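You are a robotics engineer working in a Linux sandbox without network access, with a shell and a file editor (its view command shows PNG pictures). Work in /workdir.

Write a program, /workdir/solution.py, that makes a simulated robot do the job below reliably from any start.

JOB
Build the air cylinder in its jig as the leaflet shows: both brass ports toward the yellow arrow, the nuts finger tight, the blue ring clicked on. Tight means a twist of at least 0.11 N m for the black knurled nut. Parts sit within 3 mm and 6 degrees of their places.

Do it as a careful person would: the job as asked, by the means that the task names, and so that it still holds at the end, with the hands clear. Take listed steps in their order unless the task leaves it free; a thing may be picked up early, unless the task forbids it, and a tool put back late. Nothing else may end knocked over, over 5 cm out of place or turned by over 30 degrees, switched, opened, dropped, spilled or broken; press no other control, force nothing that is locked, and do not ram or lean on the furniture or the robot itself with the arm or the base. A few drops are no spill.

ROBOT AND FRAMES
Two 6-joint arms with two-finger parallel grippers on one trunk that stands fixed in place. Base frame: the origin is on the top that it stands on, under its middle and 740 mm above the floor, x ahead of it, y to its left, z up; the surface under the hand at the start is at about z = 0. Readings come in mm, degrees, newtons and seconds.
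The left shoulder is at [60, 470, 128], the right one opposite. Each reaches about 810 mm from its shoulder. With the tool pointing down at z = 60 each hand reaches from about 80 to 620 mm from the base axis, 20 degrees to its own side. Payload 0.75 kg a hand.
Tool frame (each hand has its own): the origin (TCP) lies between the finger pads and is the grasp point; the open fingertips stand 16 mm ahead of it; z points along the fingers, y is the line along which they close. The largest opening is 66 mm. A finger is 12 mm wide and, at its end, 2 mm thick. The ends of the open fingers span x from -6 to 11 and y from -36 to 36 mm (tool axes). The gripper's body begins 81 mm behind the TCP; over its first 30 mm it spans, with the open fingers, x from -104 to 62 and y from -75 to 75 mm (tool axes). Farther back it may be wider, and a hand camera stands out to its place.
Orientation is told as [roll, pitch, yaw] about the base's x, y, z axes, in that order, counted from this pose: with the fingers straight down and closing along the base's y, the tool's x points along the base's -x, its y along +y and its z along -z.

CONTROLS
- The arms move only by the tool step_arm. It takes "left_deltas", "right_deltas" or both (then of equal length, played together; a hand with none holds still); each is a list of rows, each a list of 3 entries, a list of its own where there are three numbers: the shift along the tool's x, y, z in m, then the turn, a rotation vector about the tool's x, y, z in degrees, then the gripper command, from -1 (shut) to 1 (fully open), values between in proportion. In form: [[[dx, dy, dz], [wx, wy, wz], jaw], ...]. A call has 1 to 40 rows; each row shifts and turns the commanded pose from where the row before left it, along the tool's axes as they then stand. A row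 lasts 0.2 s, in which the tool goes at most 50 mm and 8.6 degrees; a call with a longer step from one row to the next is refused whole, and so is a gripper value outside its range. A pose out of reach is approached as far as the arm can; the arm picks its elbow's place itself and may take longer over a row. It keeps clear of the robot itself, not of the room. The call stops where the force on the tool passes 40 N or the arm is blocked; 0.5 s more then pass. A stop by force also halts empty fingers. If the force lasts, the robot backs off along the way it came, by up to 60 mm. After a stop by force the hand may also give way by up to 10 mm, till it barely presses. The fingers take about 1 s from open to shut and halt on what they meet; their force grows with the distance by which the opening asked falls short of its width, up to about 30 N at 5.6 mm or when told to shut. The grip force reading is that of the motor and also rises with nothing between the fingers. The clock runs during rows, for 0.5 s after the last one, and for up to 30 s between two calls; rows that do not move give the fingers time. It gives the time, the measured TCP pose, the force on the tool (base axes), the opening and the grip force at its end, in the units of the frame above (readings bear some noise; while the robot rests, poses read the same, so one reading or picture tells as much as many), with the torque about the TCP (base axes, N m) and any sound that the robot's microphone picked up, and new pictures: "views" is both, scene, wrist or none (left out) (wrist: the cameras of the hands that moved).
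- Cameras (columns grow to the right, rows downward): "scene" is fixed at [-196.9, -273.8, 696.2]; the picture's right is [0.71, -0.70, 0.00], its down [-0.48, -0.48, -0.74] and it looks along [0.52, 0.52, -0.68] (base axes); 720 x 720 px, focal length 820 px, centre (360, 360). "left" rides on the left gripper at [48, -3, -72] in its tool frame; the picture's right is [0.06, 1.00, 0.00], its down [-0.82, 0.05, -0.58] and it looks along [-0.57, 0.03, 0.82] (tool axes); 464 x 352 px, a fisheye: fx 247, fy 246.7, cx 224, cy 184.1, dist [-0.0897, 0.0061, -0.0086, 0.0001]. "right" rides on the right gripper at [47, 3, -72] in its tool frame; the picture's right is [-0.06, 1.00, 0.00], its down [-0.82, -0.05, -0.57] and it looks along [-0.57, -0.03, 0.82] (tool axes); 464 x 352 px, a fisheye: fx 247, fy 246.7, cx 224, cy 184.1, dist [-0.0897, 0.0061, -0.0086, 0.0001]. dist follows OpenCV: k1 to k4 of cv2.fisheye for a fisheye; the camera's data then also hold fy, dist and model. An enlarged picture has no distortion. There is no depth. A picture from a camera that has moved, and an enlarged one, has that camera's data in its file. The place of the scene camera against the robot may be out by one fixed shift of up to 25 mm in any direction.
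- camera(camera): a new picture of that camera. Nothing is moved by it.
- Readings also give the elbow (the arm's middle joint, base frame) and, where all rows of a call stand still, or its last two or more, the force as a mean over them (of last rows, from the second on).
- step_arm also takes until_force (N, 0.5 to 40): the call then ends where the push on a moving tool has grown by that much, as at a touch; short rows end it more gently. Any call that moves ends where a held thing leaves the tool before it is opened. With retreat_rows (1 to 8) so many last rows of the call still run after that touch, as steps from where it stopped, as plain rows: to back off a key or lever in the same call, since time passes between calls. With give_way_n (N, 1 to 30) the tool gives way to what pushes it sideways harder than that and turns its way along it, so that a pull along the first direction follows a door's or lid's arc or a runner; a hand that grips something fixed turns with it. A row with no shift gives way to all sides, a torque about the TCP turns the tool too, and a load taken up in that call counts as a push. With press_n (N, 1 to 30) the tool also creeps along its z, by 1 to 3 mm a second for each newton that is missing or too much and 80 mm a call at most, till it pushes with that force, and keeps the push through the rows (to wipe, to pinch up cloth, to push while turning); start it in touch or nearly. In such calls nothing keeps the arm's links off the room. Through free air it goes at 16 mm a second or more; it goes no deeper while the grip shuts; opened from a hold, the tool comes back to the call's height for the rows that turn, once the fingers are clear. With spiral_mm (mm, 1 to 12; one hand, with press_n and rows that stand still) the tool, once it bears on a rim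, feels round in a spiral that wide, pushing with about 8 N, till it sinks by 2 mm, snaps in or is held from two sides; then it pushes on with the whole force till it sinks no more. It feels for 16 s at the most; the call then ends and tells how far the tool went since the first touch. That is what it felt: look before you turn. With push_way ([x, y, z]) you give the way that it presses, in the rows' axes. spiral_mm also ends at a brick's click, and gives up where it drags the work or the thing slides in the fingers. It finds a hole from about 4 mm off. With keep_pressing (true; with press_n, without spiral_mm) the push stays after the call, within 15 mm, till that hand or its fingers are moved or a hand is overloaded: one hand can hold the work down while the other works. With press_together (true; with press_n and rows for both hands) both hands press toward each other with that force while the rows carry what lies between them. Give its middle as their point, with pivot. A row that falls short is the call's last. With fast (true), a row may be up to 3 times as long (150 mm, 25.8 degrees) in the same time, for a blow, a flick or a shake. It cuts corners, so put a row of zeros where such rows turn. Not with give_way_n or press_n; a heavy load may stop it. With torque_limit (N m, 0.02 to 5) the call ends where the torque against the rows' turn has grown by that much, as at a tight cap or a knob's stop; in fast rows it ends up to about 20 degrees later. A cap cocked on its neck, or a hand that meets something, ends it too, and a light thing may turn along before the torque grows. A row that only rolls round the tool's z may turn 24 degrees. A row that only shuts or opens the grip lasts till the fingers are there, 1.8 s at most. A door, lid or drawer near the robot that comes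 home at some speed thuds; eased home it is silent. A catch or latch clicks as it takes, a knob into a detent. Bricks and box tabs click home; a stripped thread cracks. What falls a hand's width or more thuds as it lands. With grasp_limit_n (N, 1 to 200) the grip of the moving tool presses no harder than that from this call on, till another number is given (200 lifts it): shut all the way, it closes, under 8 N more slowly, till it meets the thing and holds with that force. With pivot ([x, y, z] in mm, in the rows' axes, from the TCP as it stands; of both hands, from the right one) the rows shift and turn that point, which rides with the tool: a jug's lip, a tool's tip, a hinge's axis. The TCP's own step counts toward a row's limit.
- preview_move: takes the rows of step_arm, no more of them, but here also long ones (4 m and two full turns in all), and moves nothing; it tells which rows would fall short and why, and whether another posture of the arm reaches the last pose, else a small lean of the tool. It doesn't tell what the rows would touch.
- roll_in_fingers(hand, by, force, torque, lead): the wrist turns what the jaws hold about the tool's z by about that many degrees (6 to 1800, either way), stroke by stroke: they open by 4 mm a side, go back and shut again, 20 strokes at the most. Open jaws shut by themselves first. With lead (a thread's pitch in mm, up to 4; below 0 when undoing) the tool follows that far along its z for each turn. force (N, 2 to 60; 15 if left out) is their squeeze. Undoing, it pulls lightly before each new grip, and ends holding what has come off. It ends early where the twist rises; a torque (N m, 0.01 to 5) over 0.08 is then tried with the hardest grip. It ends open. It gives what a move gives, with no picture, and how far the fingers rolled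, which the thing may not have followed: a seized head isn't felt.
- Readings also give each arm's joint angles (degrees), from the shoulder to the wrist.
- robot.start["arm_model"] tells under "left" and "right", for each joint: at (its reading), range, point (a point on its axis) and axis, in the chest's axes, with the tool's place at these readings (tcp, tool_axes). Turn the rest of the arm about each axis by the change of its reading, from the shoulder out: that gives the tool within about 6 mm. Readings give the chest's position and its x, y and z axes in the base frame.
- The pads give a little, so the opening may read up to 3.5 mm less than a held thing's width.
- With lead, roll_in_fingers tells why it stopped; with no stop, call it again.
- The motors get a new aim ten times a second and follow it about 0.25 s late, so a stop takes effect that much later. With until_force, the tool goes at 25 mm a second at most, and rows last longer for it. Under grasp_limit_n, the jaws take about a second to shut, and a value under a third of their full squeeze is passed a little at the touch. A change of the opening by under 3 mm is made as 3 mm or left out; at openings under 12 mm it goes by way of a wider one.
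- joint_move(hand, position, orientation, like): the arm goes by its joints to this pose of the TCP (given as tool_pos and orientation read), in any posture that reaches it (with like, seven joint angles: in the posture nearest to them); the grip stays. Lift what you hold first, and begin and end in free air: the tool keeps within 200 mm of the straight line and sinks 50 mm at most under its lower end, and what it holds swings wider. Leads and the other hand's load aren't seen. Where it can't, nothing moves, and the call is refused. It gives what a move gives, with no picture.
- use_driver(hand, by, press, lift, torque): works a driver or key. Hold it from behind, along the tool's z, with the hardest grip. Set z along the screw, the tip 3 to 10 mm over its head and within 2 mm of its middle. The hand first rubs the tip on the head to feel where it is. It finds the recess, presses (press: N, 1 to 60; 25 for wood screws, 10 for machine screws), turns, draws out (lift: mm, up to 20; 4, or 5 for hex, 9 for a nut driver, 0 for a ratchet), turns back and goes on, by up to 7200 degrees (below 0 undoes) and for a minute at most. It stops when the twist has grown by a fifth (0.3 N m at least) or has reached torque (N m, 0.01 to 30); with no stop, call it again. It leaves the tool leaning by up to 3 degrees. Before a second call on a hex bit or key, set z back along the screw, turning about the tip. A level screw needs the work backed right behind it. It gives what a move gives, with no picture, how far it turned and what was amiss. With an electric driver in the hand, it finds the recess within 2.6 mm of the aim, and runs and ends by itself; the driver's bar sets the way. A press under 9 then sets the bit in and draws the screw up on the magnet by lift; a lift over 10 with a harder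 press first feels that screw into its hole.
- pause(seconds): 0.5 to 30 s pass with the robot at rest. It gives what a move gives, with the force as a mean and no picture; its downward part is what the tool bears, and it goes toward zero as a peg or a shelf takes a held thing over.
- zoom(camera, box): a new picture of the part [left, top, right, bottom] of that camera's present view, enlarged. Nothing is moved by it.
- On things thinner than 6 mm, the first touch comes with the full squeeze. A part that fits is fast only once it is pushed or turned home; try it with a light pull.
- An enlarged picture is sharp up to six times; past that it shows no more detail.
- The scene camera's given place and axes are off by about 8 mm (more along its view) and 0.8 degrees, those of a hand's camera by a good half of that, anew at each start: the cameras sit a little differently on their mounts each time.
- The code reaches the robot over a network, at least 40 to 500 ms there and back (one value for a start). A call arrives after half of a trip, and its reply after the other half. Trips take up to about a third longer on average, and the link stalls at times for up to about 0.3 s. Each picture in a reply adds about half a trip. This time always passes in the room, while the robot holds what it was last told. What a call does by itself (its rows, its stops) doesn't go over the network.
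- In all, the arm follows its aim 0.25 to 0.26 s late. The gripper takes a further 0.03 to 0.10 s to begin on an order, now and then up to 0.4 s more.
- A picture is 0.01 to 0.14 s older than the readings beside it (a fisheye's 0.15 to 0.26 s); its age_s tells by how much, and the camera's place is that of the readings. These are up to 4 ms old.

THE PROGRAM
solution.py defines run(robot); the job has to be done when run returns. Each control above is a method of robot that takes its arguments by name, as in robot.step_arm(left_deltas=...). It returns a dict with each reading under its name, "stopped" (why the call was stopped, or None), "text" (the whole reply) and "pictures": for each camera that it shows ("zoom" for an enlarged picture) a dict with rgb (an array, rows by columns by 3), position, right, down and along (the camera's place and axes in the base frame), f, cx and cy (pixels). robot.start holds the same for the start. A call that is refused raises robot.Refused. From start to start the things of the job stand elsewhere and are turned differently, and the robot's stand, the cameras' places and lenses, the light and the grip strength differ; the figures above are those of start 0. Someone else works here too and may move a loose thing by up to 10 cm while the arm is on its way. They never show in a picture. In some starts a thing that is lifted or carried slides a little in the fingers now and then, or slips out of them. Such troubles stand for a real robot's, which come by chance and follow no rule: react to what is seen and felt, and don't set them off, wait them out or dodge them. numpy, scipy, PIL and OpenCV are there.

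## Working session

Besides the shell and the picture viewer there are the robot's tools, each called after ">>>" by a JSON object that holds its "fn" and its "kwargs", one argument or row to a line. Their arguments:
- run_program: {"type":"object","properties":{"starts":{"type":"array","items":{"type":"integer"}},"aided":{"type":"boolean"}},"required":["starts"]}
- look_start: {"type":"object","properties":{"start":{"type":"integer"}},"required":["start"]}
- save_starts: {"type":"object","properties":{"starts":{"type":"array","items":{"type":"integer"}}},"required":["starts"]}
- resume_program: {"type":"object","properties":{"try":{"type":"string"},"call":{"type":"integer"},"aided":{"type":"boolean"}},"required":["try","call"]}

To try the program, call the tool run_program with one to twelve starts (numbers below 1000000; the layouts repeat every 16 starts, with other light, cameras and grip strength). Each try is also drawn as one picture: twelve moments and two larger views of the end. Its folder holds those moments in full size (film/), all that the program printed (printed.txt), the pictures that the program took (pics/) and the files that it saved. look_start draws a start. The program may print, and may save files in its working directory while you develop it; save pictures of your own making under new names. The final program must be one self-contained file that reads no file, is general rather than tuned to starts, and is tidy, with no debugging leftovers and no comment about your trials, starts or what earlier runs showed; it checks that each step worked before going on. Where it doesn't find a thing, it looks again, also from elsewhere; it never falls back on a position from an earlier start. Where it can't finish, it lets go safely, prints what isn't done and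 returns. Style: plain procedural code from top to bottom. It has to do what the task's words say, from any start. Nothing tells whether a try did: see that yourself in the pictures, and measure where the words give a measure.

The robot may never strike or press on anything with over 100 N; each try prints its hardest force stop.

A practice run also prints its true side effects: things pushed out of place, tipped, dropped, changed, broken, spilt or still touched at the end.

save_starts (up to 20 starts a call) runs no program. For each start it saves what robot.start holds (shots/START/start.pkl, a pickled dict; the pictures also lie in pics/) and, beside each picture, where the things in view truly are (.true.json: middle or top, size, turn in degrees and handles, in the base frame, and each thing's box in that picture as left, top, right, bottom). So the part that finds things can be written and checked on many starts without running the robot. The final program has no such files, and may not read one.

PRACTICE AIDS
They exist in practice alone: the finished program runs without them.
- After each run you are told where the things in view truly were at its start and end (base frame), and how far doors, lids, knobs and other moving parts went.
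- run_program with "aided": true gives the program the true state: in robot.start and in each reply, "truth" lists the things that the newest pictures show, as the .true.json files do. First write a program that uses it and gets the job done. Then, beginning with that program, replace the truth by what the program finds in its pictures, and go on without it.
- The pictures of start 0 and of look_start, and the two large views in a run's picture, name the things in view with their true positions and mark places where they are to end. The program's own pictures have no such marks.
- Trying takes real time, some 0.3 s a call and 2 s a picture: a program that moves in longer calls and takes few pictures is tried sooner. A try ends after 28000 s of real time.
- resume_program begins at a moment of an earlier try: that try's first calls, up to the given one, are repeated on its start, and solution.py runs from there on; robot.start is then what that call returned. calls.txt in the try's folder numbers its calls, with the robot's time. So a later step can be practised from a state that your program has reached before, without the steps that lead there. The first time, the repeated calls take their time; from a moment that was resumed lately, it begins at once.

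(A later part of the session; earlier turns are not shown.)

```bash
cd /workdir && cat src/c_vision.py src/e_calibrate.py
```

```text
# ---------------------------------------------------------------- pictures

def camera_pose(data):
    pose = at(*data["position"])
    pose[:3, :3] = Rotation.from_matrix(np.array([data["right"], data["down"], data["along"]]).T).as_matrix()
    return pose


def enlarge(robot, hand, left, top, right, bottom):
    """An enlarged picture of a part of a hand camera's view, with the arm's state at that time."""
    lens = ARM[hand]["lens"]
    height, width = lens["rgb"].shape[:2]
    left, top = int(np.clip(left, 0, width - 24)), int(np.clip(top, 0, height - 24))
    window = [left, top, int(np.clip(right, left + 24, width)), int(np.clip(bottom, top + 24, height))]
    data = robot.zoom(camera=hand, box=window)["pictures"]["zoom"]
    picture = {"hand": hand, "q": ARM[hand]["q"], "gap": ARM[hand]["gap"], "rgb": np.asarray(data["rgb"]),
               "f": data["f"], "centre": np.array([data["cx"], data["cy"]]) - .5}
    SHOTS.append({k: v for k, v in picture.items()} | {"t": DEV.get("t"), "flaws": ARM[hand]["flaws"], "tag": DEV.get("tag")})  #dev
    picture["id"] = len(SHOTS) - 1  #dev
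    picture["log"] = cv2.GaussianBlur(np.log(picture["rgb"].astype(np.float32) + 20), (0, 0), .7)
    return locate(picture)


def locate(picture):
    """Works out the places of a picture's camera and fingers with the present calibration."""
    tool = true_pose(picture["hand"], picture["q"])
    picture["camera"] = tool @ camera_seat(picture["hand"])
    picture["eye"] = picture["camera"][:3, 3]
    picture["tool"] = tool
    picture["fingers"] = (finger_shape(picture["gap"]), tool)
    return picture


def photograph(robot, hand, points):
    """An enlarged picture that just holds these points."""
    lens = ARM[hand]["lens"]
    local = carry(inv(tool_pose(hand) @ camera_seat(hand)), points)
    flat = (local[:, :2] / local[:, 2:].clip(1)).clip(-1.3, 1.3)
    middle, half = (flat.min(0) + flat.max(0)) / 2, max(np.ptp(flat, axis=0).max() / 2, .155)
    matrix = np.array([[lens["f"], 0, lens["cx"]], [0, lens["fy"], lens["cy"]], [0, 0, 1]])
    cross = middle + half * np.array([[[-1, 0], [0, -1], [1, 0], [0, 1]]])
    pixels = cv2.fisheye.distortPoints(cross, matrix, np.array(lens["dist"], float))[0]
    window = np.array([pixels[0, 0], pixels[1, 1], pixels[2, 0], pixels[3, 1]])
    for _ in range(4):
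        corners = np.array([[[window[i], window[j]] for i in (0, 2) for j in (1, 3)]])
        shown = cv2.fisheye.undistortPoints(corners, matrix, np.array(lens["dist"], float))[0]
        excess = np.r_[shown.min(0) - middle + half, shown.max(0) - middle - half].clip(-.3, .3)
        window -= .4 * lens["f"] * np.r_[excess[:2].clip(max=0), excess[2:].clip(min=0)] / (1 + middle @ middle)
    return enlarge(robot, hand, *window)


def around(pose, radius, foot, top):
    """Points that enclose an upright round."""
    return carry(pose, np.vstack([circle(radius, z, 8)[:, :3] for z in (foot, top)]))


def project(picture, points):
    local = (points - picture["eye"]) @ picture["camera"][:3, :3]
    return local[..., :2] / local[..., 2:].clip(1) * picture["f"] + picture["centre"]


def inside(picture, pixels, border=3):
    return ((pixels > border) & (pixels < np.array(picture["rgb"].shape[1::-1]) - 1 - border)).all(-1)


def sample(image, pixels):
    """An image's values at a table of pixels."""
    return cv2.remap(image, pixels.astype(np.float32), None, cv2.INTER_LINEAR, borderMode=cv2.BORDER_REPLICATE)


def log_colours(rgb):
    """Each pixel's brightness, and its red and blue against its green, as logarithms."""
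    red, green, blue = np.log(cv2.GaussianBlur(np.asarray(rgb, np.float32), (0, 0), 1) + 4).transpose(2, 0, 1)
    return green, red - green, blue - green


def top_tint(rgb):
    """The red and blue of the green top as this camera shows it."""
    light, red, blue = log_colours(rgb)
    likely = (red + blue < -.2) & (red < 0) & (blue < 0) & (light > 3.6)
    return np.median(red[likely]), np.median(blue[likely])


def colours(picture):
    """Masks of the top's green and of blue, yellow and dark things in a picture."""
    if "colours" not in picture:
        light, red, blue = log_colours(picture["rgb"])
        red, blue = red - ARM[picture["hand"]]["tint"][0], blue - ARM[picture["hand"]]["tint"][1]
        green = (np.abs(red + blue) < .19) & (np.abs(red - blue) < .19)
        light = light - (np.median(light[green]) if green.mean() > .1 else 4.6)
        picture["colours"] = {
            "green": green & (light > -1.3) & (light < .55),
            "bare": green & (np.abs(light) < .55),
            "blue": (blue > .3) & (blue - red > .36),
            "yellow": (red - blue > .45) & (red > .25) & (light > -.9),
            "dark": (light < -.1) & (np.abs(red - blue) < .22) & (red + blue > .15) | (light < -1.3)}
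    return picture["colours"]


def shows(picture, colour, points):
    """For each point, whether the picture has that colour there."""
    pixels = project(picture, np.asarray(points, float))
    within = inside(picture, pixels)
    index = np.where(within[..., None], pixels, 0).round().astype(int)
    return colours(picture)[colour][index[..., 1], index[..., 0]] & within


def in_view(picture, points, others=()):
    """For each point, whether it is in the picture and not behind the fingers or the other shapes."""
    seen = inside(picture, project(picture, points))
    for solid, pose in (picture["fingers"], *others):
        back = inv(pose)
        seen[seen] = ~hidden(carry(back, points[seen]), carry(back, picture["eye"]), solid)
    return seen


# ---------------------------------------------------------------- fitting shapes to pictures

def edge_normals(picture, edges):
    """Where edges fall in a picture, and which way is across them."""
    pixels = project(picture, edges[:, :3])
    along = project(picture, edges[:, :3] + .05 * edges[:, 3:]) - pixels
    return pixels, along[:, ::-1] * [1, -1] / (norm(along, axis=1)[:, None] + 1e-9)


def nearest_edges(picture, pixels, normals, reach):
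    """How far along each normal the likeliest edge of the picture lies, and how clear it is."""
    steps = np.arange(-reach - 1, reach + 1.01, .5)
    ladder = pixels[:, None] + steps[:, None] * normals[:, None]
    aside = normals[:, None, ::-1] * [1, -1]
    profile = sum(sample(picture["log"], ladder + k * aside) for k in (-1.5, 0, 1.5)) / 3
    slope = norm(profile[:, 2:] - profile[:, :-2], axis=2)
    before, peak, after, steps = slope[:, :-2], slope[:, 1:-1], slope[:, 2:], steps[2:-2]
    merit = ((peak >= before) & (peak > after) & (peak > .04)) * np.sqrt(peak) * np.exp(-1.2 * (steps / reach) ** 2)
    best = np.arange(len(pixels)), merit.argmax(1)
    fine = .25 * (before[best] - after[best]) / np.minimum(before[best] - 2 * peak[best] + after[best], -1e-9)
    return steps[best[1]] + fine.clip(-.5, .5), np.minimum(peak[best] / .15, 1) * (merit[best] > 0)


def fit(solid, pose, pictures, doubt, others=(), reach=2.5, pivot=np.eye(4)):
    """Moves a shape from pose till its edges lie on those of the pictures.

    doubt is how far the pose may be off, along and about the axes of pivot (a pose in the shape's
    frame); reach is how far an edge is sought at first. Gives the pose, the share of the edges in
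    view that were found, and the pose's covariance.
    """
    first, doubt, back = pose, np.maximum(doubt, 1e-6), inv(pivot)
    for span in np.geomspace(reach, .25, 10):
        weights = np.diag(1 / doubt ** 2)
        pull = -weights @ offset(inv(first @ pivot) @ pose @ pivot, np.eye(4))
        found = []
        for picture in pictures:
            edges = seen_edges(solid, pose, picture["eye"], (picture["fingers"], *others))
            edges = edges[inside(picture, project(picture, carry(pose, edges[:, :3])))]
            if len(edges) < 6:
                continue
            pixels, normals = edge_normals(picture, moved(pose, edges))
            scale = picture["f"] / np.median(carry(inv(picture["camera"]) @ pose, edges[:, :3])[:, 2])
            width = max(2.0, round(span * scale))
            miss, clear = nearest_edges(picture, pixels, normals, width)
            nudged = [carry(pose @ pivot @ nudge(1e-4 * unit) @ back, edges[:, :3]) for unit in np.eye(6)]
            slopes = ((project(picture, np.array(nudged)) - pixels) * normals).sum(2).T / 1e-4
            trust = clear / (1 + (miss / (.4 * width)) ** 2) / width ** 2
            weights += slopes.T @ (slopes * trust[:, None])
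            pull += slopes.T @ (trust * miss)
            found += list((clear > 0) & (np.abs(miss) < max(1, .25 * scale)))
            picture["marks"] = (pixels, (clear > 0) & (np.abs(miss) < max(1, .25 * scale)))  #dev
        pose = pose @ pivot @ nudge(np.linalg.solve(weights, pull)) @ back
    dev_marks(pictures)  #dev
    return pose, sum(found) / max(len(found), 25), inv(weights)


def doubts(level, height, tilt, yaw):
    """A pose's doubt from sizes in mm and degrees."""
    return np.array([level, level, height, tilt * DEG, tilt * DEG, yaw * DEG])


def edge_maps(picture, blur):
    """For eight directions, how much like an edge across that direction each pixel looks."""
    if ("edges", blur) not in picture:
        soft = cv2.GaussianBlur(picture["log"], (0, 0), blur)
        dx, dy = cv2.Sobel(soft, -1, 1, 0, scale=blur / 8), cv2.Sobel(soft, -1, 0, 1, scale=blur / 8)
        xx, xy, yy = (cv2.transform(product, np.ones((1, 3))) for product in (dx * dx, dx * dy, dy * dy))
        slopes = np.array([np.sqrt(np.abs(xx * c * c + 2 * xy * c * s + yy * s * s))
                           for c, s in circle(1, 0, 16)[:8, :2].astype(np.float32)])
        maps = (slopes - np.roll(slopes, 4, axis=0)) / (slopes.max(0) + .04)
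        picture["edges", blur] = np.pad(maps[:, 1:-1, 1:-1], ((0, 0), (1, 1), (1, 1))).astype(np.float16)
    return picture["edges", blur]


def likeness(solid, pose, shifts, picture, step, others=()):
    """For each shift of pose (step mm apart), how well a shape's edges match and how many are in view."""
    middle = at(*shifts.mean(0)) @ pose
    edges = seen_edges(solid, middle, picture["eye"], (picture["fingers"], *others))
    if len(edges) < 12:
        return np.zeros(len(shifts)), np.zeros(len(shifts))
    normals = edge_normals(picture, moved(middle, edges))[1]
    facing = np.floor(np.arctan2(normals[:, 1], normals[:, 0]) / np.pi * 8).astype(np.int32) % 8
    scale = picture["f"] / norm(middle[:3, 3] - picture["eye"])
    maps = edge_maps(picture, float(np.clip(round(.4 * step * scale), 1, 5)))
    local = carry(inv(picture["camera"]) @ pose, edges[:, :3]).astype(np.float32)
    aside = (shifts @ picture["camera"][:3, :3]).astype(np.float32)
    x, y, z = (aside[:, [k]] + local[:, k] for k in range(3))
    zoom, (height, width) = np.float32(picture["f"]) / z.clip(1), maps.shape[1:]
    column = (x * zoom + np.float32(picture["centre"][0] + .5)).clip(0, width - 1).astype(np.int32)
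    row = (y * zoom + np.float32(picture["centre"][1] + .5)).clip(0, height - 1).astype(np.int32)
    merits = maps.take((facing * height + row) * width + column)
    return merits.sum(1, dtype=np.float32), np.count_nonzero(merits, axis=1)


def grid(*axes):
    return np.array(np.meshgrid(*axes, indexing="ij"), float).reshape(len(axes), -1).T


def likeliest(solid, poses, shifts, picture, step, others):
    """The one of the poses, with the one of the shifts (step mm apart), that looks most like the picture."""
    total, count = np.swapaxes([likeness(solid, pose, shifts, picture, step, others) for pose in poses], 0, 1)
    merits = total / np.maximum(count, .6 * count.max() + 1)
    which, where = np.unravel_index(merits.argmax(), merits.shape)
    return at(*shifts[where]) @ poses[which]


def seek(solid, pose, picture, level, height=0.0, yaws=(0,), others=()):
    """The pose within so many mm, and turned by one of yaws (degrees), that looks most like the picture."""
    step = max(level / 8, .6)
    across = np.arange(-level, level + .01, step)
    shifts = grid(across, across, np.linspace(-height, height, 2 * int(np.ceil(height / step / 3)) + 1))
    return likeliest(solid, [pose @ turn(2, yaw * DEG) for yaw in yaws], shifts, picture, step, others)
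# ---------------------------------------------------------------- calibrating the arms on the jig

TABLE_X, TABLE_Y = np.arange(15, 630, 3), np.arange(-345, 540, 3)
TABLE = grid(TABLE_X, TABLE_Y, [0])

WALL_BESIDE_JIG = 570   # how far to the left of the jig the upper arm may lean
SIGHTS = []     # hand, joints, whether the jig or the fingers were seen, their pose in the camera, weights


def note_sight(picture, fixed, pose, spread):
    play = doubts(.35, .35, .12, .12) if fixed else doubts(.1, .3, .2, .2)
    trust = np.linalg.cholesky(inv(spread + np.diag(play ** 2))).T
    SIGHTS.append((picture["hand"], picture["q"], fixed, inv(picture["camera"]) @ pose, trust))


def sight_miss(sight, flaws, jig):
    hand, q, fixed, seen, trust = sight
    expected = inv(true_pose(hand, q, flaws)) @ at(*jig[:2], 0, jig[2]) if fixed else np.eye(4)
    return trust @ offset(inv(camera_seat(hand, flaws) @ seen) @ expected, np.eye(4))


def calibrate():
    """Finds the flaws of both arms and the jig's place that explain all sights best."""
    size = len(FLAW_SIZE)
    values = np.r_[ARM["left"]["flaws"], ARM["right"]["flaws"], WORLD["jig"][:2, 3], yaw_of(WORLD["jig"])]
    prior = 1 / np.r_[FLAW_SIZE, FLAW_SIZE, 1e4, 1e4, 1e2] ** 2
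    for _ in range(3):
        weights, pull = np.diag(prior), -prior * values
        DEV["calib"] = []  #dev
        for sight in SIGHTS:
            index = np.r_[np.arange(size) + size * HANDS.index(sight[0]), -3, -2, -1]
            miss = sight_miss(sight, *np.split(values[index], [size]))
            slopes = np.array([sight_miss(sight, *np.split(values[index] + 1e-6 * unit, [size])) - miss
                               for unit in np.eye(size + 3)]).T / 1e-6
            trust = 1 / np.sqrt(1 + miss @ miss / 50)
            weights[np.ix_(index, index)] += trust * slopes.T @ slopes
            pull[index] -= trust * slopes.T @ miss
            DEV["calib"].append(miss)  #dev
        values = values + np.linalg.solve(weights, pull)
    ARM["left"]["flaws"], ARM["right"]["flaws"] = values[:size], values[size:-3]
    WORLD["jig"] = at(*values[-3:-1], 0, values[-1])


def sight_jig(picture, guess, doubt):
    """Measures the jig in a picture, up to doubt mm from guess; gives its pose, or None."""
    jig = SHAPES["jig"]
    pose = seek(jig, guess, picture, doubt, doubt / 2, np.array([-1, 0, 1]) * doubt / 8)
    pose = seek(jig, pose, picture, 5, 6, (-2, 0, 2))
    pose, share, spread = fit(jig, pose, [picture], doubts(20, 20, 6, 6), reach=5)
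    pose, share, spread = fit(jig, pose, [picture], doubts(20, 20, 6, 6), reach=2)
    arrow = shows(picture, "yellow", carry(pose, [[-50, 0, PLATE_TOP], [50, 0, PLATE_TOP]]))
    dev_print("   jig", picture["hand"], picture["id"], round(share, 2), arrow, offset(pose, guess)[:3].round(1), (offset(pose, guess)[3:] / DEG).round(1))  #dev
    if share < .6 or arrow[1] or np.sqrt(np.diag(spread)[3:]).max() > .6 * DEG:
        return None
    note_sight(picture, True, pose, spread)
    return pose


def blue_plates(picture):
    """Rough poses of the blue plates with a yellow arrow that a picture shows."""
    points = TABLE + [0, 0, PLATE_TOP]
    blue = shows(picture, "blue", points).reshape(len(TABLE_X), -1)
    cover = cv2.blur(blue.astype(np.float32), (39, 39)).ravel()
    yellow = points[shows(picture, "yellow", points)]
    poses = []
    while cover.max() > .4:
        middle = points[cover.argmax()]
        cover[norm(points - middle, axis=1) < 120] = 0
        arrow = yellow[np.abs(norm(yellow - middle, axis=1) - 50) < 18]
        if len(arrow) > 5:
            away = middle - np.median(arrow, axis=0)
            poses.append(at(*middle[:2], 0, np.arctan2(away[1], away[0])))
    return poses


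def jig_picture(robot, hand, pose, margin):
    return photograph(robot, hand, carry(pose, [[*((PLATE + margin) * corner), PLATE_TOP] for corner in CORNERS]))


def find_jig(robot, hand, picture):
    for guess in blue_plates(picture):
        close = jig_picture(robot, hand, guess, 20)
        guess = seek(SHAPES["jig"], guess, close, 20, 0, range(-18, 19, 6))
        pose = sight_jig(close, guess, 15)
        if pose is not None:
            WORLD.update(jig=at(*pose[:2, 3], 0, yaw_of(pose)), wall=pose[1, 3] + WALL_BESIDE_JIG)
            return calibrate()


def measure_jig(robot, hand):
    """Adds a sight of the jig from where the hand stands."""
    known = sum(sight[0] == hand for sight in SIGHTS)
    doubt = 40 if known == 0 else 20 if known < 4 else 8
    if sight_jig(jig_picture(robot, hand, WORLD["jig"], .7 * doubt), WORLD["jig"], doubt) is not None:
        calibrate()


def measure_fingers(robot, hand, gap):
    """Adds a sight of the hand's own fingers."""
    set_jaws(robot, hand, gap)
    tool = tool_pose(hand)
    picture = photograph(robot, hand, carry(tool, grid([-10, 14], [-gap / 2 - 12, gap / 2 + 12], [-10, 18])))
    fingers = dict(picture["fingers"][0], blocks=[])
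    picture["fingers"] = (fingers, tool)
    pose = seek(fingers, tool, picture, 5, 10)
    pose, share, spread = fit(fingers, pose, [picture], doubts(5, 5, .5, .5), reach=1.5)
    dev_print("   fingers", hand, round(share, 2), offset(inv(tool) @ pose, np.eye(4))[:3].round(1))  #dev
    if share > .6:
        note_sight(picture, False, pose, spread)
        calibrate()
```

```bash
cd /workdir && cat src/f_room.py src/g_survey.py
```

```text
# ---------------------------------------------------------------- keeping clear

ROOM = {"blocks": [], "rounds": [(0, 0, 0, 52, 0, 115), (-5, 0, 0, 30, 0, 2000)]
        + [(*SHOULDER[hand][:2], 0, radius, 0, top) for hand in HANDS for radius, top in ((114, 22), (76, 190))]}
LEAFLET_LEAN, LEAFLET_TOP, CLUTTER_TOP = .33, 275, 24
PARK = {"left": at(280, 430, 240, -np.pi / 2) @ DOWN, "right": at(260, -400, 240, np.pi / 2) @ DOWN}


def finger_points(gap):
    """Points on the fingers, in the tool frame."""
    points = []
    for up in np.r_[0:40:4, 40:95:8]:
        flare = min(up, 63)
        across = np.linspace(-1 - .35 * flare, 10 + .25 * flare, 4 + flare // 8)
        points += [[x, side * (gap / 2 + y), 16 - up] for x in across for side in (1, -1)
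                   for y in (.09 * up, min(1.8 + .47 * up, 28))]
    return np.array(points)


BODY = np.vstack([grid(np.linspace(-26, 26, 6), np.linspace(-76, 76, 16), [-78]),
                  grid(np.linspace(32, 62, 4), [-10, 0, 10], [-66]),
                  grid(np.linspace(-112, -35, 8), np.linspace(-24, 24, 5), [-96, -140]),
                  *[circle(45, z, 10)[:, :3] for z in (-160, -230)]])


def distance(points, solid):
    """How far the points stay from a shape, taken to reach down to the top; all in the shape's frame."""
    gaps = [np.maximum(np.hypot(points[:, 0] - x, points[:, 1] - y) - radius, points[:, 2] - top).min()
            for x, y, _, radius, _, top in solid["rounds"]]
    for planes in solid["blocks"]:
        planes = planes[planes[:, 2] > -.9]
        gaps.append((points @ planes[:, :3].T + planes[:, 3]).max(1).min())
    return min(gaps)


def standing(but=None):
    """The jig and the parts that no hand holds, as (shape, pose) pairs."""
    parts = [part for part in WORLD["parts"] if part is not but and part["state"] in ("loose", "fitted")]
    jig = [] if WORLD["jig"] is None else [(SHAPES["jig"], WORLD["jig"])]
    return jig + [(SHAPES[part["kind"]], part["pose"]) for part in parts]


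def clearance(points, things):
    """How far the points stay from the room, the leaflet, low clutter and the (shape, pose) pairs."""
    gaps = [distance(points, ROOM)]
    beyond = np.interp(points[:, 1], TABLE_Y, WORLD["leaflet"]) + LEAFLET_LEAN * points[:, 2] - points[:, 0]
    gaps.append(np.maximum(beyond, points[:, 2] - LEAFLET_TOP).min())
    low = points[points[:, 2] < CLUTTER_TOP + 20]
    if len(low):
        cells = ((low[:, :2] - TABLE[0, :2]) / 3).round().clip(0, [len(TABLE_X) - 1, len(TABLE_Y) - 1]).astype(int)
        gaps.append(np.maximum(WORLD["clutter"][cells[:, 0], cells[:, 1]], low[:, 2] - CLUTTER_TOP).min())
    middle, size = points[:, :2].mean(0), np.ptp(points[:, :2], axis=0).max()
    for solid, pose in things:
        if norm(pose[:2, 3] - middle) < size + 140:
            gaps.append(distance(carry(inv(pose), points), solid))
    return min(gaps)


def hand_points(hand):
    """Points on a gripper and on what it holds, in the tool frame."""
    points = [finger_points(ARM[hand]["gap"]), BODY]
    if ARM[hand]["held"]:
        part = ARM[hand]["held"]
        points.append(carry(part["in hand"], SHAPES[part["kind"]]["edges"][:, :3]))
    return np.vstack(points)


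def highest(hand, pose, height):
    """The joints for pose, raised as near to that height as the arm gets."""
    for lift in np.arange(max(height - pose[2, 3], 0), -10, -10).clip(0):
        q = joints_for(hand, raised(pose, lift))
        if q is not None:
            return q


def level_routes(hand, goal, pace):
    """Lists of poses that lead to a goal: straight, turning last, turning first, and round about."""
    start = tool_pose(hand)
    middle = (start[:2, 3] + goal[:2, 3]) / 2
    stations = [(None, goal), (goal[:2, 3], start), (start[:2, 3], goal)]
    for spot, like in stations + list(itertools.product((middle + [90, 0], middle + [0, 90], middle - [0, 90]),
                                                        (start, goal))):
        station = like if spot is None else at(*(spot - like[:2, 3])) @ like
        if joints_for(hand, station) is not None:
            joints = [ARM[hand]["q"]] + way_to(hand, station, pace)
            yield [true_pose(hand, q) for q in joints + ([] if spot is None else way_to(hand, goal, pace, joints[-1]))]


def travel(robot, hand, goal, pace=40.0, margin=22.0):
    """Goes up, across and down to a true pose, high enough to clear all that is known.

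    An empty hand also stays above the tallest loose part, which may have been moved.
    """
    start, points, things = tool_pose(hand), hand_points(hand), standing()
    lowest = min(start[2, 3], goal[2, 3])
    if not ARM[hand]["held"]:
        lowest = max([lowest] + [TALL[part["kind"]] + 35 for part in WORLD["parts"] if part["state"] != "fitted"])
    if joints_for(hand, goal) is None:
        raise Trouble(f"the {hand} hand cannot reach that far")
    ends = min(clearance(carry(pose, points), []) for pose in (start, goal))
    routes = []
    for level in level_routes(hand, goal, pace):
        for height in np.arange(lowest, lowest + 260, 15):
            joints = [q for q in (highest(hand, pose, height) for pose in level) if q is not None]
            room = min(clearance(carry(true_pose(hand, q), points), things) for q in joints)
            routes.append((min(room, margin) - height / 100 - len(joints) / 10, room, joints))
            if room >= margin:
                break
        if max(route[1] for route in routes) >= min(12, ends - 1):
            break
    _, room, joints = max(routes, key=lambda route: route[0])
    dev_print("   travel", hand, goal[:3, 3].round(), "top", true_pose(hand, joints[len(joints) // 2])[2, 3].round(), "room", round(room, 1), "routes", len(routes))  #dev
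    if room < min(0, ends - 1):
        raise Trouble(f"the {hand} hand has no free way")
    first, last = true_pose(hand, joints[0]), true_pose(hand, joints[-1])
    up = way_to(hand, first, pace / 2) if first[2, 3] > start[2, 3] + 3 else []
    down = way_to(hand, goal, pace / 2, joints[-1]) if last[2, 3] > goal[2, 3] + 3 else []
    follow(robot, hand, up + up[-1:] + joints[1:] + joints[-1:] + down)


def park(robot, hand):
    if norm(tool_pose(hand)[:3, 3] - PARK[hand][:3, 3]) > 40:
        travel(robot, hand, PARK[hand])


def make_way(robot, hand):
    """Takes the other hand out of the way."""
    park(robot, HANDS[1 - HANDS.index(hand)])


def unbend(robot, hand):
    """Leads an arm away from the straight elbow. It folds the right way only while the wrist sinks."""
    arm = ARM[hand]
    for _ in range(5):
        if arm["q"][2] > 35 * DEG:
            return
        bend = max(17 * DEG - arm["q"][2], 0)
        lift = max(185 + 270 * bend - tool_pose(hand)[2, 3], 0) / 540
        top = arm["q"] - [0, lift, 0, 0, 0, 0]
        follow(robot, hand, [*np.linspace(arm["q"], top, 4), *np.linspace(top, top + [0, 0, bend, 0, 0, 0], 6)], ())
        dev_print("unbend", (arm["q"] / DEG).round(1), tool_pose(hand)[:3, 3].round())  #dev
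        if arm["q"][2] > 14 * DEG:
            follow(robot, hand, np.linspace(arm["q"], arm["q"] + np.array([0, -22, 32, 0, -10, 0]) * DEG, 9), ())
            dev_print("unbend", (arm["q"] / DEG).round(1), tool_pose(hand)[:3, 3].round())  #dev
    raise Trouble(f"the {hand} elbow does not bend")


def vantage(hand, target, distance, roll=0.0, lean=0.0, bearing=0.0):
    """A tool pose that looks at a point, leaning outward as far as the reach calls for.

    roll and bearing (degrees) count from the direction in which the arm stretches; lean (degrees)
    tips the tool toward that bearing.
    """
    outward = np.arctan2(*(target - SHOULDER[hand])[1::-1])
    for more in (0, 10, 20, 30, 40, -10, -20):
        pose = (at(*target, outward) @ turn(1, -more * DEG) @ turn(2, bearing * DEG) @ turn(1, -lean * DEG)
                @ turn(2, (roll - bearing) * DEG) @ DOWN @ at(15, 0, -distance))
        if joints_for(hand, pose) is not None and pose[2, 3] > 170 and clearance(carry(pose, BODY), []) > 25:
            return pose
# ---------------------------------------------------------------- finding the things

ROWS = {"left": (120, 280, 440), "right": (-40, -200)}
COLUMNS, TILE = (120, 300, 480), 105
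SHIFTS = itertools.cycle([(-40, -80), (70, -30), (-90, 30), (30, 50)])
KINDS = ("end cap", "barrel", "piston", "front cap", "ring", "nut")
FACE = {"end cap": (12, 29), "barrel": (21.7, 64), "piston": (14, 17), "front cap": (21, 29),
        "nut": (5.7, 16), "ring": (11, 9)}      # radius and height of a circle on each part's upper face
PORT_HEIGHT = {"end cap": 14, "front cap": 17}
SURE = .55                                      # the share of a part's edges that must be found


def look_down_at(robot, hand, x, y):
    """Brings the camera over a spot of the top; gives False where it cannot get there."""
    side = -1 if hand == "left" else 1
    outward = np.arctan2(y - SHOULDER[hand][1], x - SHOULDER[hand][0])
    pose = vantage(hand, np.array([x, y + 20 * side, 0.0]), 250, wrap(side * np.pi / 2 - outward) / DEG)
    if pose is not None:
        make_way(robot, hand)
        travel(robot, hand, pose)
    return pose is not None


def wide_picture(robot, hand):
    return enlarge(robot, hand, 110, 0, 340, 230)


def strip_pictures(robot, hand, xs, y):
    """Pictures of the top round these spots, and a wide one."""
    tiles = [grid([x - TILE, x + TILE], [y - TILE, y + TILE], [0]) for x in xs]
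    return [photograph(robot, hand, tile) for tile in tiles] + [wide_picture(robot, hand)]


def learn_arm(robot, hand):
    """Calibrates an arm by looking at the jig from several sides, and at its own fingers."""
    for view in ((0, 0, 0), (110, 0, 0), (-110, 0, 0), (-40, 22, -80), (0, 22, 0), (40, 22, 80)):
        pose = vantage(hand, WORLD["jig"][:3, 3], 215, *view)
        if pose is not None:
            travel(robot, hand, pose)
            measure_jig(robot, hand)
    if sum(sight[0] == hand for sight in SIGHTS) < 3:
        raise Trouble(f"the {hand} camera cannot make out the jig")
    for gap in (20, WIDEST):
        measure_fingers(robot, hand, gap)


def first_look(robot):
    """Finds the jig, calibrates both arms and gives pictures of the whole top."""
    for hand in HANDS:
        unbend(robot, hand)
    for x, y in ((260, 170), (300, 50), (200, 120), (300, 320)):
        if WORLD["jig"] is None and look_down_at(robot, "left", x, y):
            find_jig(robot, "left", wide_picture(robot, "left"))
    if WORLD["jig"] is None:
        raise Trouble("the jig is nowhere to be seen")
    pictures = []
    for hand in HANDS:
        make_way(robot, hand)
        learn_arm(robot, hand)
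        for y in ROWS[hand]:
            if look_down_at(robot, hand, COLUMNS[1], y):
                if abs(y - WORLD["jig"][1, 3]) > 100:
                    measure_jig(robot, hand)
                pictures += strip_pictures(robot, hand, COLUMNS, y)
    return [locate(picture) for picture in pictures]


def second_look(robot):
    """Pictures of the whole top, each time from other places between those of the first look."""
    pictures, (ahead, aside) = [], next(SHIFTS)
    for hand in reversed(HANDS):
        for y in np.add(ROWS[hand], aside):
            if look_down_at(robot, hand, COLUMNS[1] + ahead, y):
                pictures += strip_pictures(robot, hand, COLUMNS, y)
    return pictures


def map_leaflet(pictures):
    """Notes for each y where the green top ends at the leaflet's foot."""
    green = np.any([shows(picture, "green", TABLE) & in_view(picture, TABLE) for picture in pictures], axis=0)
    green = cv2.morphologyEx(green.reshape(len(TABLE_X), -1).astype(np.uint8), cv2.MORPH_OPEN, np.ones((5, 5)))
    ends = np.maximum((green * TABLE_X[:, None]).max(0), 380).astype(np.float32)[None]
    ends = cv2.morphologyEx(ends, cv2.MORPH_CLOSE, np.ones((1, 41)))
    WORLD["leaflet"] = cv2.erode(ends, np.ones((1, 5)))[0]


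def open_top():
    """For each spot of the top, whether a part could stand there."""
    beside = np.abs(carry(inv(WORLD["jig"]), TABLE)[:, :2]) - PLATE
    free = (beside.max(1) > 3) & (TABLE[:, 0] < np.interp(TABLE[:, 1], TABLE_Y, WORLD["leaflet"]))
    for x, y, _, radius, _, _ in ROOM["rounds"]:
        free &= np.hypot(TABLE[:, 0] - x, TABLE[:, 1] - y) > radius - 15
    return free


def map_clutter(pictures):
    """Notes how far each spot is from the low things that are neither the jig nor a part."""
    things = standing()
    seen = np.array([in_view(picture, TABLE, things) for picture in pictures])
    green = np.array([shows(picture, "green", TABLE) for picture in pictures])
    clutter = seen.any(0) & ~(seen & green).any(0) & open_top()
    for solid, pose in things[1:]:
        clutter &= norm(TABLE - pose[:3, 3], axis=1) > np.abs(solid["edges"][:, :2]).max() * 1.3 + 4
    clutter = cv2.morphologyEx(clutter.reshape(len(TABLE_X), -1).astype(np.uint8), cv2.MORPH_OPEN, np.ones((7, 7)))
    WORLD["clutter"] = 3 * cv2.distanceTransform(1 - clutter, cv2.DIST_L2, 5) - 2


def has_colour(kind, pose, picture, others):
    """Whether the part's upper face has its colour in the picture."""
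    radius, height = FACE[kind]
    points = carry(pose, circle(radius, height, 24)[:, :3])
    points = points[in_view(picture, points, [(SHAPES[kind], pose), *others])]
    if len(points) < 6:
        return False
    share = {colour: shows(picture, colour, points).mean() for colour in colours(picture)}
    if kind == "ring":
        return share["blue"] > .5
    if kind == "nut":
        return share["dark"] > .6
    return share["bare"] + share["blue"] + share["yellow"] < .5


def measure(kind, guess, picture, level, height, others):
    """A standing part's pose in a picture, within so many mm of guess, and how well it fits (0 to 1)."""
    solid, square = SHAPES[kind], kind.endswith("cap")
    pose = seek(solid, guess, picture, level, height, (-8, -4, 0, 4, 8) if square else (0,), others)
    pose, share, _ = fit(solid, pose, [picture], doubts(4, 1.5 + height / 2, .3, 6 * square), others, reach=2)
    return pose, share


def clearest(kind, pose, pictures, others):
    """The pictures that show most of a part standing at pose, best first."""
    def worth(picture):
        edges = seen_edges(SHAPES[kind], pose, picture["eye"], (picture["fingers"], *others))
        count = inside(picture, project(picture, carry(pose, edges[:, :3]))).sum()
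        return count * (picture["f"] / norm(pose[:3, 3] - picture["eye"])) ** .3
    return sorted((picture for picture in pictures if worth(picture) > 20), key=worth, reverse=True)


def hunt(kind, pictures, free):
    """The poses at which the pictures show such a part on the free spots, the surest first."""
    solid, others = SHAPES[kind], standing()
    for other, pose in others[1:]:
        free = free & (norm(TABLE - pose[:3, 3], axis=1) > other["edges"][:, 0].max() + solid["edges"][:, 0].max() - 4)
    spots = TABLE[free]
    tops = spots + [0, 0, FACE[kind][1]]
    seen = np.array([in_view(picture, tops, others) for picture in pictures])
    bare = np.array([shows(picture, "bare", tops) for picture in pictures]) & seen
    likely = seen.sum(0) > bare.sum(0) * (0 if kind == "ring" else 2)
    if kind == "ring":
        blue = np.any([shows(picture, "blue", tops) for picture in pictures], axis=0)
        likely &= norm(spots[:, None] - spots[blue][::3], axis=2).min(1, initial=99) < 12
    spots, seen = spots[likely], seen[:, likely]
    yaws = np.arange(0, 90, 10) * DEG if kind.endswith("cap") else [0]
    total, count = np.zeros((2, len(yaws), len(spots)))
    blocks = (spots // 60) @ [100, 1, 0]
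    for block, (k, yaw) in itertools.product(np.unique(blocks), enumerate(yaws)):
        here = blocks == block
        for picture, views in zip(pictures, seen):
            if views[here].any():
                merit, number = likeness(solid, turn(2, yaw), spots[here], picture, 3, others)
                total[k, here] += merit * views[here]
                count[k, here] += number * views[here]
    merits = total / (count + 30)
    found = []
    for _ in range(8 if kind == "nut" else 3):
        if not merits.size or merits.max() < .1:
            break
        k, index = np.unravel_index(merits.argmax(), merits.shape)
        guess = at(*spots[index], yaws[k])
        views = clearest(kind, guess, pictures, others)[:2]
        tries = [measure(kind, guess, picture, 4, 0, others) for picture in views]
        tries = [(pose, share * has_colour(kind, pose, view, others)) for (pose, share), view in zip(tries, views)]
        pose, share = max(tries, key=lambda result: result[1], default=(guess, 0))
        dev_print("   hunt", kind, spots[index][:2], "merit", merits.max().round(2), "share", np.round([t[1] for t in tries], 2))  #dev
        if share > SURE and merits.max() > .18:
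            found.append((share + merits.max(), at(*pose[:2, 3], 0, yaw_of(pose))))
        merits[:, norm(spots - spots[index], axis=1) < 15] = 0
    return [pose for _, pose in sorted(found, key=lambda result: -result[0])]


def find_port(part, pictures):
    """Turns a cap's frame so that its brass port is toward -x, if the pictures show the port."""
    patch = grid([-29.5, -31], np.arange(-6, 6.1, 1.5), PORT_HEIGHT[part["kind"]] + np.arange(-6, 6.1, 1.5))
    others, counts = standing(), []
    for k in range(4):
        points = carry(part["pose"] @ turn(2, k * np.pi / 2), patch)
        counts.append(max((shows(picture, "yellow", points) & in_view(picture, points, others)).sum()
                          for picture in pictures))
    dev_print("   port", part["kind"], np.array(counts))  #dev
    if max(counts) >= 10 + 3 * sorted(counts)[-2]:
        part.update(pose=part["pose"] @ turn(2, np.argmax(counts) * np.pi / 2), port=True)


def lost_parts():
    return [part for part in WORLD["parts"] if part["state"] == "lost"]


def find_parts(pictures, free):
    """Gives a pose to the lost parts that the pictures show on the free spots."""
    found = []
    for kind in KINDS:
        missing = [part for part in lost_parts() if part["kind"] == kind]
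        for part, pose in zip(missing, hunt(kind, pictures, free) if missing and pictures else []):
            part.update(pose=pose, state="loose", port=not kind.endswith("cap"))
            found.append(part)
    for part in found:
        if not part["port"]:
            find_port(part, pictures)
    dev_print("found", [(p["kind"], *p["pose"][:2, 3].astype(int).tolist(), p["port"]) for p in found], "lost", [p["kind"] for p in lost_parts()])  #dev


def survey(robot):
    """Finds the jig, the parts and what else stands on the top."""
    pictures = first_look(robot)
    DEV["ids"] = [p["id"] for p in pictures]  #dev
    WORLD["work"] = raised(WORLD["jig"], PLATE_TOP)
    map_leaflet(pictures)
    find_parts(pictures, open_top())
    if lost_parts():
        more = second_look(robot)
        find_parts(more, open_top())
        pictures += more
    map_clutter(pictures)


def nearer_hand(pose):
    return "left" if pose[1, 3] > 0 else "right"


def search(robot, part):
    """Looks for a lost part, first round its last place and then all over the top."""
    DEV["tag"] = "search " + part["kind"]  #dev
    if part["pose"] is not None:
        hand, (x, y), pictures = nearer_hand(part["pose"]), part["pose"][:2, 3], []
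        for row in (y - 65, y + 65):
            if look_down_at(robot, hand, np.clip(x, 170, 380), row):
                pictures += strip_pictures(robot, hand, (x - 65, x + 65), row)
        find_parts(pictures, open_top() & (norm(TABLE[:, :2] - [x, y], axis=1) < 170))
    if part["state"] == "lost":
        find_parts(second_look(robot), open_top())
    if part["state"] == "lost":
        raise Trouble(f"the {part['kind']} is nowhere to be seen")


def part_picture(robot, hand, kind, pose, margin=8):
    return photograph(robot, hand, around(pose, WIDE[kind] + margin, 0, min(TALL[kind], 90)))


def seek_port(robot, part):
    """Looks at a cap from one side after another till its port shows."""
    hand = nearer_hand(part["pose"])
    for corner in CORNERS:
        x, y, _ = carry(part["pose"], [*np.multiply(corner, 80), 0])
        if not part["port"] and look_down_at(robot, hand, np.clip(x, 130, 420), y):
            find_port(part, [part_picture(robot, hand, part["kind"], part["pose"])])
    if not part["port"]:
        part["state"] = "lost"
        raise Trouble(f"the port of the {part['kind']} does not show")
```

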